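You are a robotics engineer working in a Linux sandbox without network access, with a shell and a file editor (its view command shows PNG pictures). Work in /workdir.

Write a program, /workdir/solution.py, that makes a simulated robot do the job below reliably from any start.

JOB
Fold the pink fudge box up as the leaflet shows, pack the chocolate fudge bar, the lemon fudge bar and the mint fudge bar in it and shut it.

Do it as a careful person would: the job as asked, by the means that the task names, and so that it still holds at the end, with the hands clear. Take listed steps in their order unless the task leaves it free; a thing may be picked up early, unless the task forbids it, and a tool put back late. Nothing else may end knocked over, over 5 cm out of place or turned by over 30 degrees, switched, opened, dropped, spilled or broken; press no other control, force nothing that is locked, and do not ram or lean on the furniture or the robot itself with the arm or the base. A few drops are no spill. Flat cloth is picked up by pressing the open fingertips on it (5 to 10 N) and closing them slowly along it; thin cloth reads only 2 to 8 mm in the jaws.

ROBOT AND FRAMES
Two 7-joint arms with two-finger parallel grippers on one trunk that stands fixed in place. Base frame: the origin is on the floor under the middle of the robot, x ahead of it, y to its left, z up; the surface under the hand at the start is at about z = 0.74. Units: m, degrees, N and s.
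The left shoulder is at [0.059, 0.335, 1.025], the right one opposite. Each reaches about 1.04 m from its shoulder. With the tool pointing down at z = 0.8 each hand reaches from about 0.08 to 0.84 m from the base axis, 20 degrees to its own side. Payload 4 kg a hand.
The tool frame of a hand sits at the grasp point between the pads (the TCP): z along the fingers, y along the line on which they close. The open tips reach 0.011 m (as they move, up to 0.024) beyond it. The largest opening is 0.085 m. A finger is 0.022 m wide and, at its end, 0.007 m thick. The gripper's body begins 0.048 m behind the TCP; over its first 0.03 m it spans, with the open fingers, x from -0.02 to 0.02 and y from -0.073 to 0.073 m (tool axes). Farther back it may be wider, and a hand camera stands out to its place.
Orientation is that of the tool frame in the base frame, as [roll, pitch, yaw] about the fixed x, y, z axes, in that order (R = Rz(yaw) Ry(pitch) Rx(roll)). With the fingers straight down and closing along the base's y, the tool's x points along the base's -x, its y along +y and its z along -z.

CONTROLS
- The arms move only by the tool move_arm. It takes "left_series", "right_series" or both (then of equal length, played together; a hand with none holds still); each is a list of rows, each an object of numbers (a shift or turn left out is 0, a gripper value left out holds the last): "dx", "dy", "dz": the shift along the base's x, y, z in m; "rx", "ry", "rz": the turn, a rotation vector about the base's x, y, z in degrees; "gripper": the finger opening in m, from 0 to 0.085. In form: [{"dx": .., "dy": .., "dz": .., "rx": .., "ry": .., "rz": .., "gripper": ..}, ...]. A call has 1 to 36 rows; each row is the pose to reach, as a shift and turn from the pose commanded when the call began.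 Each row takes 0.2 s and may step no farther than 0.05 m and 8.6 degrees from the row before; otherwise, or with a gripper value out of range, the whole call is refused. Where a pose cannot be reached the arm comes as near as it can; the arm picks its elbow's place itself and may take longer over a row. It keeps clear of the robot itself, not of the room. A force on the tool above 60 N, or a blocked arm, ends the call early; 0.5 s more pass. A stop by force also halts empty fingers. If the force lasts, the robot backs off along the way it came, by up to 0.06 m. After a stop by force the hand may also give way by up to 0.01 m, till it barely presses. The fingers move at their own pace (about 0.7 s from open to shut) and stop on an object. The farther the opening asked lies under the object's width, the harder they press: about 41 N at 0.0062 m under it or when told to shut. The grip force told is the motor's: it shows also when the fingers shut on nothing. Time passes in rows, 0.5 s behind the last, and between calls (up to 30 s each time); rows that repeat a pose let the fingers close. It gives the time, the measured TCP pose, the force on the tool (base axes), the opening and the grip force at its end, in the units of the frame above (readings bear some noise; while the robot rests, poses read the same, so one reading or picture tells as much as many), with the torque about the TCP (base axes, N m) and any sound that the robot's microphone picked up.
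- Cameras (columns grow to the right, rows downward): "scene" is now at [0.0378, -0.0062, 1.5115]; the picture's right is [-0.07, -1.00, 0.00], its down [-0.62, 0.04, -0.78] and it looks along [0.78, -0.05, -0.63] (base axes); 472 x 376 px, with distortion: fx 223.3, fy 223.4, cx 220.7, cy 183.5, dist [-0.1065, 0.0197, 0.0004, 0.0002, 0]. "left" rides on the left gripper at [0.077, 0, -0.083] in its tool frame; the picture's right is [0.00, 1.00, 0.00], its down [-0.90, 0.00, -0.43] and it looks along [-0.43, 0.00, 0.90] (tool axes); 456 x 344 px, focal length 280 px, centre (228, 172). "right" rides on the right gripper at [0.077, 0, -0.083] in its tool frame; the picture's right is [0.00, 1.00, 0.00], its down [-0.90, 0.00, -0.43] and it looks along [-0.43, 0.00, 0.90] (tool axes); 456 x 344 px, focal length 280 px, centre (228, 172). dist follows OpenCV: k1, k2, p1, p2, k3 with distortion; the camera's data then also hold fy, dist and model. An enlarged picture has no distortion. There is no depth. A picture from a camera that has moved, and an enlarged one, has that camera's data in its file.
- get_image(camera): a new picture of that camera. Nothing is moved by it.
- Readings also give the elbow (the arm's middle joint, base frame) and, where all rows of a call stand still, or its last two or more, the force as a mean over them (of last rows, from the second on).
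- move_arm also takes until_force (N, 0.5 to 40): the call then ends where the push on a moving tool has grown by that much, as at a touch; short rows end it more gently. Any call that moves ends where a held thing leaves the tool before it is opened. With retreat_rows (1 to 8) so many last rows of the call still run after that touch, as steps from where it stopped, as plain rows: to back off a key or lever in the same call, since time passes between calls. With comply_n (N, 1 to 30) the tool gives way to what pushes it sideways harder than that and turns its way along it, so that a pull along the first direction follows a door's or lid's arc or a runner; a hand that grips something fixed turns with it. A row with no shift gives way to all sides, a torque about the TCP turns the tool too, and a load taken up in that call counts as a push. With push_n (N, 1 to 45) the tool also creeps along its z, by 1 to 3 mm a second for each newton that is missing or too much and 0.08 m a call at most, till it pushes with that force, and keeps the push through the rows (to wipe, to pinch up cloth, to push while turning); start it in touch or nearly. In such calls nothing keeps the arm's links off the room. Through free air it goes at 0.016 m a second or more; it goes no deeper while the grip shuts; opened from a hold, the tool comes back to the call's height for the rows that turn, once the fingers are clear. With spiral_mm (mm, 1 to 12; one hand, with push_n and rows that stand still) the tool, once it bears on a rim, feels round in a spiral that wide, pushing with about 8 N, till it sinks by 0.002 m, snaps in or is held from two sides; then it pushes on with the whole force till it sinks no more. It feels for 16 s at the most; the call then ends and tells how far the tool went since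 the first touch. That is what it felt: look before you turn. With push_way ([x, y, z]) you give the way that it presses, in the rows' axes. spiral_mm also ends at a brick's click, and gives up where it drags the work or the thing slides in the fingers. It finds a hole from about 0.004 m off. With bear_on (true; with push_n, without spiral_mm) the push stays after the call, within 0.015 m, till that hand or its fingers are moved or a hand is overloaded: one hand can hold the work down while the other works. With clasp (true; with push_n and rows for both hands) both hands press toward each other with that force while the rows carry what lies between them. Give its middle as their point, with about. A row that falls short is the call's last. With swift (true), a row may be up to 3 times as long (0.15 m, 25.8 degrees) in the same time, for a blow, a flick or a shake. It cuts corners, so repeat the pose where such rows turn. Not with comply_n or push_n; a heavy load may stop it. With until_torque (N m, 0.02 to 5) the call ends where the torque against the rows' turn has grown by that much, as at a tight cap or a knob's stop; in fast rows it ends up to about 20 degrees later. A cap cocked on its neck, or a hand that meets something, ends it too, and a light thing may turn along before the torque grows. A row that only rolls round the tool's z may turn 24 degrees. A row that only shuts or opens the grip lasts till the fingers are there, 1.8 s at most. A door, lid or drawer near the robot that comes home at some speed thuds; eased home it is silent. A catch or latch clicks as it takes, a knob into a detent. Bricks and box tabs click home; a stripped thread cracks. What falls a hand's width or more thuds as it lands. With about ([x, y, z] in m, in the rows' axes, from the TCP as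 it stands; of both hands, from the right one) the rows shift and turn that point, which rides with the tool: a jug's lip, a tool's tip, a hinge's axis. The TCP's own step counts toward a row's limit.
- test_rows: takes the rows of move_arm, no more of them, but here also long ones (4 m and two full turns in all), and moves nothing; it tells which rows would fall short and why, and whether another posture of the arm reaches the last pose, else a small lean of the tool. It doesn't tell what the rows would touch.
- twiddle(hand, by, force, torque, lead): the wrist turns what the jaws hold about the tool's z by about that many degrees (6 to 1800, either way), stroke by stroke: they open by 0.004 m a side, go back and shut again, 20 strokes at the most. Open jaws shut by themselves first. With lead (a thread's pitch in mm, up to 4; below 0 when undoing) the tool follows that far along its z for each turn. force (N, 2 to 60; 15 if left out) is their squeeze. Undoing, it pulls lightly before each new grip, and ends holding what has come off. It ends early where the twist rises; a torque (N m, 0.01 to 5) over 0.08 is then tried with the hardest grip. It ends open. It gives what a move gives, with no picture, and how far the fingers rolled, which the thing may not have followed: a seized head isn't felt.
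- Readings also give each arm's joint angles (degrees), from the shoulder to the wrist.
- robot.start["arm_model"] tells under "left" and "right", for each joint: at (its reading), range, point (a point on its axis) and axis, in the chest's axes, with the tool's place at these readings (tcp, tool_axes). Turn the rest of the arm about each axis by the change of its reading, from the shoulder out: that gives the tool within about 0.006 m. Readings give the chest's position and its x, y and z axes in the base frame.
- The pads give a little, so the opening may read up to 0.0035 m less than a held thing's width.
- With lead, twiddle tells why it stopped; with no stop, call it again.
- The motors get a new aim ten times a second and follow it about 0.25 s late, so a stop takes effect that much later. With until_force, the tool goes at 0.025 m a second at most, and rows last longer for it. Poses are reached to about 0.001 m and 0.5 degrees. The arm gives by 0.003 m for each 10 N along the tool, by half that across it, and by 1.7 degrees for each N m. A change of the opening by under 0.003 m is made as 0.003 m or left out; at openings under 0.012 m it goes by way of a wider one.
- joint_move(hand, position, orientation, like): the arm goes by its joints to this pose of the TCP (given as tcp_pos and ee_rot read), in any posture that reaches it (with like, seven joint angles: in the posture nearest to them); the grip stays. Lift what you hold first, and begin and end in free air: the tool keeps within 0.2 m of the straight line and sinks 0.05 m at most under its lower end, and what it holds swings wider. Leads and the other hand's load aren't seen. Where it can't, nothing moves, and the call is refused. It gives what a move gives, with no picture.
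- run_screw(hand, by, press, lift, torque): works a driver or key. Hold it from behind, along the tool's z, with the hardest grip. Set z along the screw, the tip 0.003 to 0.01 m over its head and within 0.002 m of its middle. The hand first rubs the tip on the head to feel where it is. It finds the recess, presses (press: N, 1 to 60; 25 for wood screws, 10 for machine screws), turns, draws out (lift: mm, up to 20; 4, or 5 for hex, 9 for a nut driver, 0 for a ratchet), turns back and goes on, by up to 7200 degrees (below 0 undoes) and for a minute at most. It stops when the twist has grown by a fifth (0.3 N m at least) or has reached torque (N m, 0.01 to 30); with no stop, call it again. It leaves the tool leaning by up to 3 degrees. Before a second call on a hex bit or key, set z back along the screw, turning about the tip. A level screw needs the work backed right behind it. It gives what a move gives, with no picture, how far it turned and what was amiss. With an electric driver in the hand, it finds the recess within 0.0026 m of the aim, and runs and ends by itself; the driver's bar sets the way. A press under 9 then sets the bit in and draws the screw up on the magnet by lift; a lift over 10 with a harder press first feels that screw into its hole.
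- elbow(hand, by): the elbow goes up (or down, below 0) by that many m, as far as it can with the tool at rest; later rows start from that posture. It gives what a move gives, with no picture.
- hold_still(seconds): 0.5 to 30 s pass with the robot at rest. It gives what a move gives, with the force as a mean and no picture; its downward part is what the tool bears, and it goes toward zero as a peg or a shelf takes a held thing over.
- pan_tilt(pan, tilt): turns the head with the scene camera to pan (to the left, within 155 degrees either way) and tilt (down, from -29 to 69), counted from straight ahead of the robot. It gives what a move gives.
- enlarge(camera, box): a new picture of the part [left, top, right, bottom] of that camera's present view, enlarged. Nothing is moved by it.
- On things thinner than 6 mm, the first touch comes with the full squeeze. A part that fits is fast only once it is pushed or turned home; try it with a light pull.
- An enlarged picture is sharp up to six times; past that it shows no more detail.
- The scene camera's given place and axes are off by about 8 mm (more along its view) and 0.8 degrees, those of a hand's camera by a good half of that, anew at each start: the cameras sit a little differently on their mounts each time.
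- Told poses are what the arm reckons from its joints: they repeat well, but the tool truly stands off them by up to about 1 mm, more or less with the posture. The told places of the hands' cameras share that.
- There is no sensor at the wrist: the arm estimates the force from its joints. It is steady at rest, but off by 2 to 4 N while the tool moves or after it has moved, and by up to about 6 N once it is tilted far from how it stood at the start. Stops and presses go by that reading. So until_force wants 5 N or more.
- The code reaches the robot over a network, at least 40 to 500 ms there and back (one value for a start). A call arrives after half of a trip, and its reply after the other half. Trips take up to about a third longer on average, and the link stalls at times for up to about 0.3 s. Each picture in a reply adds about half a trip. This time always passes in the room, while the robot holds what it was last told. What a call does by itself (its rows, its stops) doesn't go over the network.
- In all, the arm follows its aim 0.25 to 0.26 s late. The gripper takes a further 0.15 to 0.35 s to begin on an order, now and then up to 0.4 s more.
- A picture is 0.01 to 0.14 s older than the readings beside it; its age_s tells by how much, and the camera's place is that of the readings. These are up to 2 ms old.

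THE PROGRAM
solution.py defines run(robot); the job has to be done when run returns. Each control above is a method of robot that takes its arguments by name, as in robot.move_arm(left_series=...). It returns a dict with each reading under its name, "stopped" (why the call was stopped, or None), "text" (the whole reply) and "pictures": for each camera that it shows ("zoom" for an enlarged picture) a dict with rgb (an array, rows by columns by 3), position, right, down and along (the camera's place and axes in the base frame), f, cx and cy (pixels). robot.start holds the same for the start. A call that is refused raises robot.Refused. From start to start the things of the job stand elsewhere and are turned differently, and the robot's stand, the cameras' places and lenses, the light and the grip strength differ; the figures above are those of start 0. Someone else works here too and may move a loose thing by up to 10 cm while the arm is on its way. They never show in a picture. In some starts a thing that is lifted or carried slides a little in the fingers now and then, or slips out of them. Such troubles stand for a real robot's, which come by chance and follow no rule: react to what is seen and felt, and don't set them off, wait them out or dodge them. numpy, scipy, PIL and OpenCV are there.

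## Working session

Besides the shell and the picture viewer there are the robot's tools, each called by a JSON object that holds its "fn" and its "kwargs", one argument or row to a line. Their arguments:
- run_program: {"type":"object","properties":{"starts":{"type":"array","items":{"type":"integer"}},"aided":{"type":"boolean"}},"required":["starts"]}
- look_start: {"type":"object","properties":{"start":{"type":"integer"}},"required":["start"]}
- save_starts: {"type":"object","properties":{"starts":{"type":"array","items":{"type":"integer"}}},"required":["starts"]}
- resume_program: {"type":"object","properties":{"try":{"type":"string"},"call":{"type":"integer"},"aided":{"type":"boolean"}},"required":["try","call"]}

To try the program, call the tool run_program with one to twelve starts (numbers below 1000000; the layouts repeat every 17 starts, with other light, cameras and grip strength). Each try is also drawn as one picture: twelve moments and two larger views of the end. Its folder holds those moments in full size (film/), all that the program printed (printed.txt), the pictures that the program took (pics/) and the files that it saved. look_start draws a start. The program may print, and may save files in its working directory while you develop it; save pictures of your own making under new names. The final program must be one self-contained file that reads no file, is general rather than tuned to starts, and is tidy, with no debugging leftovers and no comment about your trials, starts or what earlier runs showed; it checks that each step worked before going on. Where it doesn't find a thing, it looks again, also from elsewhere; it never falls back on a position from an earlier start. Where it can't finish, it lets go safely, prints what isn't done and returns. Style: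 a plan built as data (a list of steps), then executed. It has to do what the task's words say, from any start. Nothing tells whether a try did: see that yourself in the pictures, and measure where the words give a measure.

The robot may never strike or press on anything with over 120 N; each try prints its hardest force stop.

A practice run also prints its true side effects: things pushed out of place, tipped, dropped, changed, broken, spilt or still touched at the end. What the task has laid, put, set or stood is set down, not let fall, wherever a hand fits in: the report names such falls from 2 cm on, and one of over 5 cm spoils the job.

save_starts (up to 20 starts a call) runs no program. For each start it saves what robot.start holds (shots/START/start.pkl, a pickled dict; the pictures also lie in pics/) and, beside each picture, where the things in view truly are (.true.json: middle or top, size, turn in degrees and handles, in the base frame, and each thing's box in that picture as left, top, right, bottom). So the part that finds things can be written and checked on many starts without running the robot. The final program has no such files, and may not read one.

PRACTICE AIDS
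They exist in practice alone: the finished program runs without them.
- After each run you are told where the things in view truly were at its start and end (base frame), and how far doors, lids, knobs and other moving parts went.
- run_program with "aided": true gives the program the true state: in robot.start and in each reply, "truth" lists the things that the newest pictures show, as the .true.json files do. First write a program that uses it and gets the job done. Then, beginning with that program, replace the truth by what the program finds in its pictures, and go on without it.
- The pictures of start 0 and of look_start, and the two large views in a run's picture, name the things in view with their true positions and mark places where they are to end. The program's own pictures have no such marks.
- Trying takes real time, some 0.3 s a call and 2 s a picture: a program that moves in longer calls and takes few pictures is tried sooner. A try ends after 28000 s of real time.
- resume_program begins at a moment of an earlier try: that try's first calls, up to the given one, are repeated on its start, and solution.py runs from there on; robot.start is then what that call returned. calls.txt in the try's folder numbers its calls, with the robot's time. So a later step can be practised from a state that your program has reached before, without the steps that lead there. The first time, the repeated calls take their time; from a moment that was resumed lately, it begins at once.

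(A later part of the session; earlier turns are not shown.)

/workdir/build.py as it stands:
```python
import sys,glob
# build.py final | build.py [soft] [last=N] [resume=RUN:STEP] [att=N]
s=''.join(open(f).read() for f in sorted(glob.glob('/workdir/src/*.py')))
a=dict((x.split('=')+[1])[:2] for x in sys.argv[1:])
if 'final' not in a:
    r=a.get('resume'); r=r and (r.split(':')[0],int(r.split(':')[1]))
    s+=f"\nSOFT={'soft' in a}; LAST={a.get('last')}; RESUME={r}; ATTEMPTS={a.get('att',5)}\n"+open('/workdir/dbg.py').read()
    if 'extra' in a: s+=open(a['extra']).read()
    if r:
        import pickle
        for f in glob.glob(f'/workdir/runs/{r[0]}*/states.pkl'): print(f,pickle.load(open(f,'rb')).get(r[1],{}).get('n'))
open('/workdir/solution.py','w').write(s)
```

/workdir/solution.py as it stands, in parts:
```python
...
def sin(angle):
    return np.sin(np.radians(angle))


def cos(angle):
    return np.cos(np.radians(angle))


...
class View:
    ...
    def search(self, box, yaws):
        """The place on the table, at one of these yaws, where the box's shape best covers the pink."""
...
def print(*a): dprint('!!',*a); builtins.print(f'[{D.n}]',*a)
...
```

```bash
cd /workdir && cp -r src src_073 && python3 build.py final && cp solution.py final_073.py; cat > marg.py <<'E'
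import glob,re,numpy as np,sys
for d in sorted(glob.glob('runs/'+sys.argv[1]+'*')):
    txt=open(d+'/dbg.txt').read(); out=[d[5:]]
    su=[(float(m.group(3)),int(m.group(2)),m.group(1)) for m in re.finditer(r'L\[(\d+)\] sup (\d+) ([\d.]+)',txt)]
    out.append(f'minsup {sorted(su)[:2]}'.replace("'",'').replace(' ',''))
    e=[np.hypot(float(m.group(1)),float(m.group(2))) for m in re.finditer(r'L\[\d+\].*? err \[ *([-\d.]+) +([-\d.]+) *\]',txt)][2:]
    out.append(f'Lerr {max(e):.1f}')
    b=[(np.hypot(float(m.group(3)),float(m.group(4))),m.group(1)) for m in re.finditer(r'B\[(\d+)\] (\w+) .* err \[ *([-\d.]+) +([-\d.]+) *\]',txt)]
    out.append('Berr '+' '.join(f'{x:.0f}@{n}' for x,n in sorted(b)[-2:])+f" none{len(re.findall(r'B\[\d+\] \w+ None',txt))}")
    F=[(np.linalg.norm(list(map(float,f.split()))),m.group(1)) for m in re.finditer(r'   \[(\d+)\](.*)',txt) for f in re.findall(r'F\[([^\]]*)\]',m.group(2))]
    out.append('Fmax %.0f@%s'%max(F))
    ls=[l for l in txt.split('S19 ')[-1].split('\n') if l.startswith('   [')]
    for i,l in enumerate(ls):
        m=re.search(r'flap=(\d+)',l)
        if m and int(m.group(1))>97:
            for q in ls[i:i+3:2]:
                g=lambda k:int(re.search(r' '+k+r'=(-?\d+)',q).group(1))
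                bw,lid,fl=g('bw'),g('lid'),g('flap'); r=np.radians
                y=86.6+51*np.cos(r(bw))+163*np.cos(r(bw+lid))+42*np.cos(r(bw+lid+fl)); z=1.5+51*np.sin(r(bw))+163*np.sin(r(bw+lid))+42*np.sin(r(bw+lid+fl))
                out.append(f"{fl}({y:.0f},{z:.0f})")
            break
    print(*out)
E
python3 marg.py 073; python3 marg.py 068 2>/dev/null | cut -c1-100; for r in 073_start139 073_start100 068_start42; do echo == $r; grep -B4 -A12 'slipped' runs/$r/dbg.txt | tail -17 | sed -E 's/ (nbe|fbe|nfe|ffe|ns|fs|iw|wt|fw|nw|fwg|flap|bw|lid)=[0-9]+//g; s/\. +/ /g; s/\[ +/[/g; s/ +/ /g; s/ err \[[^]]*\] [-0-9.]+ (ch|le)/ \1/; s/(ch|le)\[[^]]*\][^ ]* ?//g' | cut -c1-140; done
```

```text
073_start100 minsup[(0.8,321,378),(0.87,333,102)] Lerr 1.8 Berr 4@348 4@314 none0 Fmax 34@85 107(-66,39) 92(-77,39)
073_start134 minsup[(0.85,305,366),(0.86,331,103)] Lerr 3.2 Berr 4@337 4@260 none0 Fmax 35@47 103(-69,42) 92(-77,39)
073_start139 minsup[(0.85,340,378),(0.88,262,126)] Lerr 1.7 Berr 4@305 4@348 none7 Fmax 34@76 107(-66,42) 92(-77,39)
073_start147 minsup[(0.81,320,350),(0.82,329,101)] Lerr 2.4 Berr 4@275 5@262 none0 Fmax 34@173 105(-67,36) 92(-77,36)
073_start43 minsup[(0.78,321,357),(0.83,331,102)] Lerr 3.1 Berr 4@262 4@309 none0 Fmax 34@213 104(-68,39) 92(-77,39)
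073_start49 minsup[(0.77,297,128),(0.77,330,102)] Lerr 2.0 Berr 4@296 5@257 none0 Fmax 35@85 105(-68,39) 92(-77,39)
073_start53 minsup[(0.84,307,112),(0.84,332,102)] Lerr 2.6 Berr 5@328 6@314 none0 Fmax 35@49 105(-68,39) 92(-77,39)
073_start54 minsup[(0.87,336,349),(0.88,263,135)] Lerr 3.1 Berr 4@320 6@297 none0 Fmax 36@173 106(-67,39) 92(-77,39)
068_start42 minsup[(0.84,317,183),(0.85,268,101)] Lerr 3.8 Berr 5@394 6@342 none7 Fmax 35@49 110(-63
068_start43 minsup[(0.58,213,369),(0.65,323,389)] Lerr 2.3 Berr 4@338 4@276 none0 Fmax 35@175 109(-6
068_start44 minsup[(0.81,296,104),(0.82,297,96)] Lerr 3.0 Berr 4@262 5@287 none0 Fmax 35@218 113(-62
068_start45 minsup[(0.72,281,13),(0.72,281,5)] Lerr 2.6 Berr 5@285 6@264 none0 Fmax 35@49 111(-63,40
068_start46 minsup[(0.83,295,384),(0.84,274,101)] Lerr 2.4 Berr 4@274 4@318 none1 Fmax 35@84 109(-64
068_start47 minsup[(0.77,308,102),(0.77,332,92)] Lerr 2.4 Berr 4@262 6@338 none0 Fmax 35@40 105(-68,
068_start48 minsup[(0.81,336,386),(0.87,309,111)] Lerr 3.0 Berr 5@258 5@259 none0 Fmax 34@214 109(-6
068_start49 minsup[(0.63,281,38),(0.64,281,49)] Lerr 3.8 Berr  none0 Fmax 3@8
068_start50 minsup[(0.78,341,99),(0.79,308,102)] Lerr 1.9 Berr 4@307 5@285 none0 Fmax 36@205 108(-66
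068_start51 minsup[(0.78,329,362),(0.82,308,111)] Lerr 2.6 Berr 3@313 5@314 none0 Fmax 36@84 109(-65
068_start52 minsup[(0.78,307,109),(0.79,330,99)] Lerr 2.1 Berr 5@304 6@300 none0 Fmax 34@212 110(-64
068_start58 minsup[(0.81,289,338),(0.83,296,92)] Lerr 1.9 Berr 4@287 4@249 none0 Fmax 36@204 108(-66
== 073_start139
 [306] r [-239 267 13.] g58/0 F[-0 1 0.] 
 [307] r [-240 267 10.] g32/12 F[-1 1 0.] 
 [308] r [-232 270 140.] g32/12 F[-1 -0 -1.] 
 [309] r [-94 140 141.] g29/0 F[-1 0 0.] heard: thud | stopped in row 8 (right hand): the held thing left the tool; the commanded pose is no
!! Could not pack the mint fudge bar: what the fingers held slipped out.
 [310] r [-94 140 147.] g29/0 F[-0 2 -2.] 
 [311] r [-17 819 236.] g29/0 F[-0 -0 -1.] 
 L[312] sup 426 0.94 
 B[313] mint None None
 B[314] mint None None
 [315] l [-91 40 240.] g0/21 F[-2 -3 -1.] 
 [317] l [-20 -341 235.] g0/21 F[-1 -0 0.] 
 B[317] mint [570 63.] err [1 -0.] 2
 B[318] mint None None
 G Grasp(hand='right', yaw=52.49575608325773, across=27, along=0)
 [319] r [-137 213 153.] g58/0 F[-0 1 -0.] 
 [320] r [-151 202 94.] g58/0 F[-1 1 0.] 
== 073_start100
 B[322] mint [729 -229.] err [-0 1.] -2
 [323] r [-228 379 13.] g58/0 F[0 1 -1.] 
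 [324] r [-229 379 10.] g32/10 F[1 2 -2.] 
 [325] r [-229 379 91.] g28/0 F[-0 -0 0.] stopped in row 5 (right hand): the held thing left the tool; the commanded pose is now the measure
!! Could not pack the mint fudge bar: what the fingers held slipped out.
 [326] r [-228 378 146.] g28/0 F[-1 0 0.] 
 [327] r [32 729 237.] g28/0 F[1 2 1.] 
 L[328] sup 402 0.97 
 B[329] mint [743 -235.] err [1 3.] -0
 B[330] mint [741 -235.] err [-1 3.] -1
 G Grasp(hand='right', yaw=58.41850103328335, across=0, along=0)
 [331] r [-240 386 150.] g58/0 F[-2 2 2.] 
 [332] r [-240 386 104.] g58/0 F[-1 -0 -0.] 
 [333] r [-240 386 59.] g58/0 F[-0 0 -1.] 
 B[334] mint [742 -235.] err [-0 3.] -0
 [335] r [-240 386 14.] g58/0 F[1 1 2.] 
 [336] r [-240 386 10.] g32/10 F[1 1 2.] 
== 068_start42
 [351] r [-231 282 13.] g58/0 F[-0 2 0.] 
 [352] r [-231 281 9.] g32/7 F[-2 2 1.] 
 [353] r [-225 285 140.] g32/7 F[-1 1 -1.] 
 [354] r [-121 177 140.] g29/0 F[-0 2 1.] heard: thud | stopped in row 7 (right hand): the held thing left the tool; the commanded pose is n
!! Could not pack the mint fudge bar: what the fingers held slipped out.
 [355] r [-121 177 147.] g29/0 F[0 2 0.] 
 [356] r [40 795 236.] g29/0 F[-1 1 -1.] 
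 L[357] sup 408 0.97 
 B[358] mint None None
 B[359] mint None None
 [360] l [-84 14 239.] g0/17 F[0 0 -0.] 
 [362] l [45 -365 236.] g0/17 F[0 1 -1.] 
 B[362] mint [656 17.] err [3 1.] 1
 B[363] mint None None
 G Grasp(hand='left', yaw=33.97503486287937, across=0, along=0)
 [364] l [-143 197 151.] g58/0 F[-0 1 -1.] 
 [365] l [-144 196 104.] g58/0 F[0 1 -1.] 
```

```bash
cd /workdir && ls && wc -l src/*.py solution.py && diff solution.py final_073.py && echo same
```

```text
__pycache__
build.py
dbg.py
dev.py
ed.py
final_063.py
final_073.py
lay.py
lib.py
marg.py
mont.py
pics
plan.py
rect.py
runs
sh2.sh
shots
show.sh
solution.py
src
src_059
src_063
src_073
start0
t1.py
t10.py
t11.py
t12.py
t13.py
t14.py
t15.py
t16.py
t17.py
t2.py
t3.py
t4.py
t5.py
t6.py
t7.py
t8.py
t9.py
v
vt.py
x1.py
x2.py
x3.py
x4.py
    50 src/a_base.py
   224 src/b_hands.py
   141 src/c_card.py
   199 src/d_sight.py
   110 src/e_table.py
   686 src/f_job.py
    54 src/g_run.py
  1464 solution.py
  2928 total
same
```

```bash
cd /workdir && cat src/a_base.py src/b_hands.py
```

```text
"""Fold the pink fudge box as its leaflet shows, pack the three fudge bars in it and shut it.

Box frame: the origin lies on the table under the middle of the box's floor, x points to the side
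wall that is nearer to the robot, y from the front wall to the lid, z up. The "front" hand is the
one on the front wall's side of the box, the "back" hand the one on the lid's side.
Lengths are in m, angles in degrees, forces in N.
"""
import re
from collections import namedtuple
from functools import partial

import cv2
import numpy as np
from scipy.optimize import least_squares, minimize
from scipy.spatial.transform import Rotation

X, Y, Z = np.eye(3)


class Trouble(Exception):
    """A step could not be carried out as planned."""


def sin(angle):
    return np.sin(np.radians(angle))


def cos(angle):
    return np.cos(np.radians(angle))


def vec(*parts):
    return np.array(parts, float)


def unit(v):
    return np.asarray(v, float) / np.linalg.norm(v)


def turn(axis, angle):
    return Rotation.from_rotvec(np.radians(angle) * np.asarray(axis, float)).as_matrix()


def wrap(angle, period=360):
    return (angle + period / 2) % period - period / 2


def span(first, last, step):
    """Evenly spaced values from first to last, at most step apart."""
    return np.linspace(first, last, int(np.ceil(abs(last - first) / step)) + 1)


# ------------------------------------------------------------------ moving the hands

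Pose = namedtuple("Pose", "at axes grip")
SIDE = {"left": 1, "right": -1}
DOWN = np.diag([1.0, -1.0, -1.0])   # fingers down, hand camera ahead
HALF_FINGER = 0.011
WRIST = 0.31                        # from the TCP back to the wrist's bend
REACH = 0.72                        # from the shoulder to the wrist's bend
CLEAR = 0.91                        # a TCP height above all that stands on the table
REST = [-33, 25, 0, 85, 0, 72, 33]  # the joint angles of an easy posture, far from all limits


def fingertips(grip):
    """How far the fingertips reach beyond the TCP at this opening."""
    return 0.011 + 0.922 * (np.sqrt(0.05715 ** 2 - (grip / 2 - 0.0049) ** 2) - 0.04304)


def tool_axes(along, camera):
    z = unit(along)
    x = unit(camera - z * (z @ camera))
    return np.c_[x, np.cross(z, x), z]


def lean_and_roll(axes):
    """An orientation as a lean from straight down (rotation vector) and a roll from DOWN."""
    pivot = np.cross(-Z, axes[:, 2])
    lean = pivot / max(np.linalg.norm(pivot), 1e-9) * np.degrees(np.arccos(np.clip(-axes[2, 2], -1, 1)))
    upright = turn(lean, -1) @ axes
    return lean, np.degrees(np.arctan2(upright[1, 0], upright[0, 0]))


def shifted(pose, by):
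    return pose._replace(at=pose.at + by)


def spin(start, end):
    return Rotation.from_matrix(end.axes @ start.axes.T).as_rotvec(degrees=True)


def blend(start, end, part):
    return Pose(start.at + (end.at - start.at) * part, turn(spin(start, end), part) @ start.axes, end.grip)


def finger_spheres(pose):
    """Spheres (centre, radius) round both fingers and their links."""
    at, axes, grip = pose
    finger = [(grip / 2 + 0.003, 0.012, 0.015), (grip / 2 + 0.005, -0.005, 0.017), (grip / 2 + 0.01, -0.022, 0.02),
              (grip / 4 + 0.035, -0.038, 0.024)]
    return [(at + axes @ vec(0, side * y, z), radius) for y, z, radius in finger for side in (1, -1)]


def body_spheres(pose):
    """Spheres round the gripper's body and its camera."""
    places = (0, 0.035, -0.07), (0, -0.035, -0.07), (0.04, 0, -0.095), (0.075, 0, -0.095)
    return [(pose.at + pose.axes @ place, 0.04) for place in places]


class Hands:
    """Moves the two hands along lists of poses and keeps the latest readings."""

    def __init__(self, robot):
        self.robot, self.reading = robot, robot.start
        self.heard = ""
        self.aim = {h: self.pose(h) for h in SIDE}
        self.bearing = set()
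        self.shoulder = {h: self.joints(h)[1] for h in SIDE}

    def call(self, control, **args):
        reply = getattr(self.robot, control)(**args)
        if "left_tcp_pos" in reply:
            self.reading = reply
        self.heard += " ".join(re.findall(r"heard:.*", reply["text"]))
        return reply

    def wait(self, seconds):
        self.call("hold_still", seconds=seconds)

    def pose(self, hand):
        axes = Rotation.from_euler("xyz", self.reading[hand + "_ee_rot"], degrees=True).as_matrix()
        return Pose(vec(*self.reading[hand + "_tcp_pos"]), axes, self.reading[hand + "_grip_width"])

    def tip(self, hand):
        pose = self.pose(hand)
        return pose.at + pose.axes[:, 2] * fingertips(pose.grip)

    def holds(self, hand, force=3):
        return self.reading[hand + "_grip_force"] > force and self.reading[hand + "_grip_width"] > 0.001

    def joints(self, hand):
        """A point on each of the arm's joint axes, as the arm now stands."""
        model = self.robot.start["arm_model"][hand]
        axes, origin = np.array(self.reading["chest axes"]).T, vec(*self.reading["chest position"])
        points = []
        for point, axis, then, now in zip(model["point"], model["axis"], model["at"],
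                                          self.reading[hand + "_joint angles"]):
            points.append(origin + axes @ point)
            axes = axes @ turn(unit(axis), now - then)
            origin = points[-1] - axes @ point
        return points

    def spheres(self, camera):
        """Spheres (centre, radius) round the parts of both arms that may block this camera's view."""
        spheres = []
        for hand in SIDE:
            pose, joints = self.pose(hand), self.joints(hand)
            spheres += finger_spheres(pose)
            if hand != camera:
                line = [pose.at - back * pose.axes[:, 2] for back in (0.11, WRIST)] + [joints[3], joints[1]]
                spheres += body_spheres(pose)
                spheres += [(a + (b - a) * part, 0.06) for a, b in zip(line, line[1:]) for part in span(0, 1, 0.125)]
        return spheres

    def stretch(self, hand, pose):
        """The distance from shoulder to wrist that a pose takes."""
        return np.linalg.norm(pose.at - WRIST * pose.axes[:, 2] - self.shoulder[hand])

    def settle(self, hand):
        """Count further moves from where the hand truly is."""
        self.aim[hand] = self.pose(hand)._replace(grip=self.aim[hand].grip)

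    def move(self, hand, path, step=0.04, **options):
        return self.move_together([{hand: pose} for pose in path], step, **options)

    def move_together(self, goals, step=0.04, **options):
        """Go through the goals ({hand: pose}) in rows of at most step; tells whether a touch ended the move."""
        rows, moving = self.fill_in(goals, step), list(goals[0])
        while rows:
            batch = rows[:36]
            series = {hand + "_series": [self.row(hand, row[hand]) for row in batch] for hand in moving}
            squeezed = {hand: self.aim[hand].grip for hand in moving if self.holds(hand, 10)}
            reply = self.call("move_arm", **series, **options)
            self.aim.update(batch[-1])
            stopped = reply["stopped"] or ""
            short = re.search("out of reach|short by", reply["text"]) and max(map(self.lag, moving)) > 0.01
            if stopped or short or "push_n" in options:
                for hand in moving:
                    self.settle(hand)
            if "held thing" in stopped:
                done = int(re.search(r"row (\d+)", stopped).group(1))
                if any(batch[done - 1][hand].grip == grip and not self.holds(hand) for hand, grip in squeezed.items()):
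                    raise Trouble("what the fingers held slipped out")
                rows = self.fill_in(rows[min(done, len(rows) - 1):], step)
            elif stopped and "until_force" in options:
                return True
            elif stopped or short:
                raise Trouble(stopped or "a pose was out of reach")
            else:
                rows = rows[36:]
        return False

    def fill_in(self, goals, step):
        rows, last = [], self.aim
        for goal in goals:
            count = max(max(np.linalg.norm(pose.at - last[hand].at) / step, np.linalg.norm(spin(last[hand], pose)) / 8)
                        for hand, pose in goal.items())
            count = max(int(np.ceil(count - 1e-6)), 1)
            rows += [{hand: blend(last[hand], pose, k / count) for hand, pose in goal.items()} for k in range(1, count + 1)]
            last = goal
        return rows

    def lag(self, hand):
        return np.linalg.norm(self.pose(hand).at - self.aim[hand].at)

    def row(self, hand, pose):
        aim = self.aim[hand]
        values = [*(pose.at - aim.at), *spin(aim, pose), np.clip(pose.grip, 0, 0.085)]
        return dict(zip(("dx", "dy", "dz", "rx", "ry", "rz", "gripper"), map(float, values)))

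    def travel(self, hand, pose):
        """Go straight to a pose in free air, rolling the way that keeps the last joint in its range."""
        start = self.aim[hand]
        (lean0, roll0), (lean1, roll1) = lean_and_roll(start.axes), lean_and_roll(pose.axes)
        if abs(roll0) > 150:
            joint = self.reading[hand + "_joint angles"][6]
            roll0 = wrap(roll0 - 180) - 180 * SIDE[hand] * np.sign(joint)
        count = int(np.ceil(max(np.linalg.norm(pose.at - start.at) / 0.04,
                                (np.linalg.norm(lean1 - lean0) + abs(roll1 - roll0)) / 8, 1)))
        path = [Pose(start.at + (pose.at - start.at) * k,
                     turn(lean0 + (lean1 - lean0) * k, 1) @ turn(Z, roll0 + (roll1 - roll0) * k) @ DOWN, pose.grip)
                for k in np.arange(1, count + 1) / count]
        self.move(hand, path + [pose] * 2)
        self.settle(hand)

    def in_reach(self, hand, pose):
        """The pose, drawn in toward the shoulder if it is out of reach."""
        inward = unit((self.shoulder[hand] - pose.at) * [1, 1, 0])
        return shifted(pose, 1.2 * max(self.stretch(hand, pose) - REACH, 0) * inward)

    def above(self, hand, pose):
        return self.in_reach(hand, shifted(pose, max(CLEAR - pose.at[2], 0) * Z))

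    def come_down_to(self, hand, pose):
        if np.linalg.norm((pose.at - self.aim[hand].at)[:2]) > 0.03 or np.linalg.norm(spin(self.aim[hand], pose)) > 20:
            self.rise(hand)
            self.travel(hand, self.above(hand, pose))
        self.move(hand, [pose] * 2)

    def rise(self, hand):
        aim = self.aim[hand]
        if hand in self.bearing:
            self.bearing.remove(hand)
            self.move(hand, [shifted(aim, 0.03 * Z)], step=0.006)
            self.move(hand, [shifted(aim, 0.08 * Z)] * 3)
            self.settle(hand)
        if self.aim[hand].at[2] < CLEAR - 0.005:
            self.move(hand, [self.above(hand, self.aim[hand])])

    def bear(self, hand, force):
        """Press straight down and keep pressing while the other hand works."""
        self.bearing.add(hand)
        self.move(hand, [self.aim[hand]] * 8, push_n=force, push_way=[0, 0, -1], bear_on=True)

    def park(self, hand):
        """Take the hand out to its own side, clear of the work and of the view, and into an easy posture."""
        home = Pose(vec(0.47, SIDE[hand] * 0.58, 1.0), DOWN, self.aim[hand].grip)
        if np.linalg.norm(self.aim[hand].at - home.at) < 0.01:
            return
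        self.rise(hand)
        self.travel(hand, home)
        if np.abs(vec(*self.reading[hand + "_joint angles"]) - REST).max() > 50:
            self.call("joint_move", hand=hand, position=home.at.tolist(), orientation=[180, 0, 0], like=REST)
            self.settle(hand)
```

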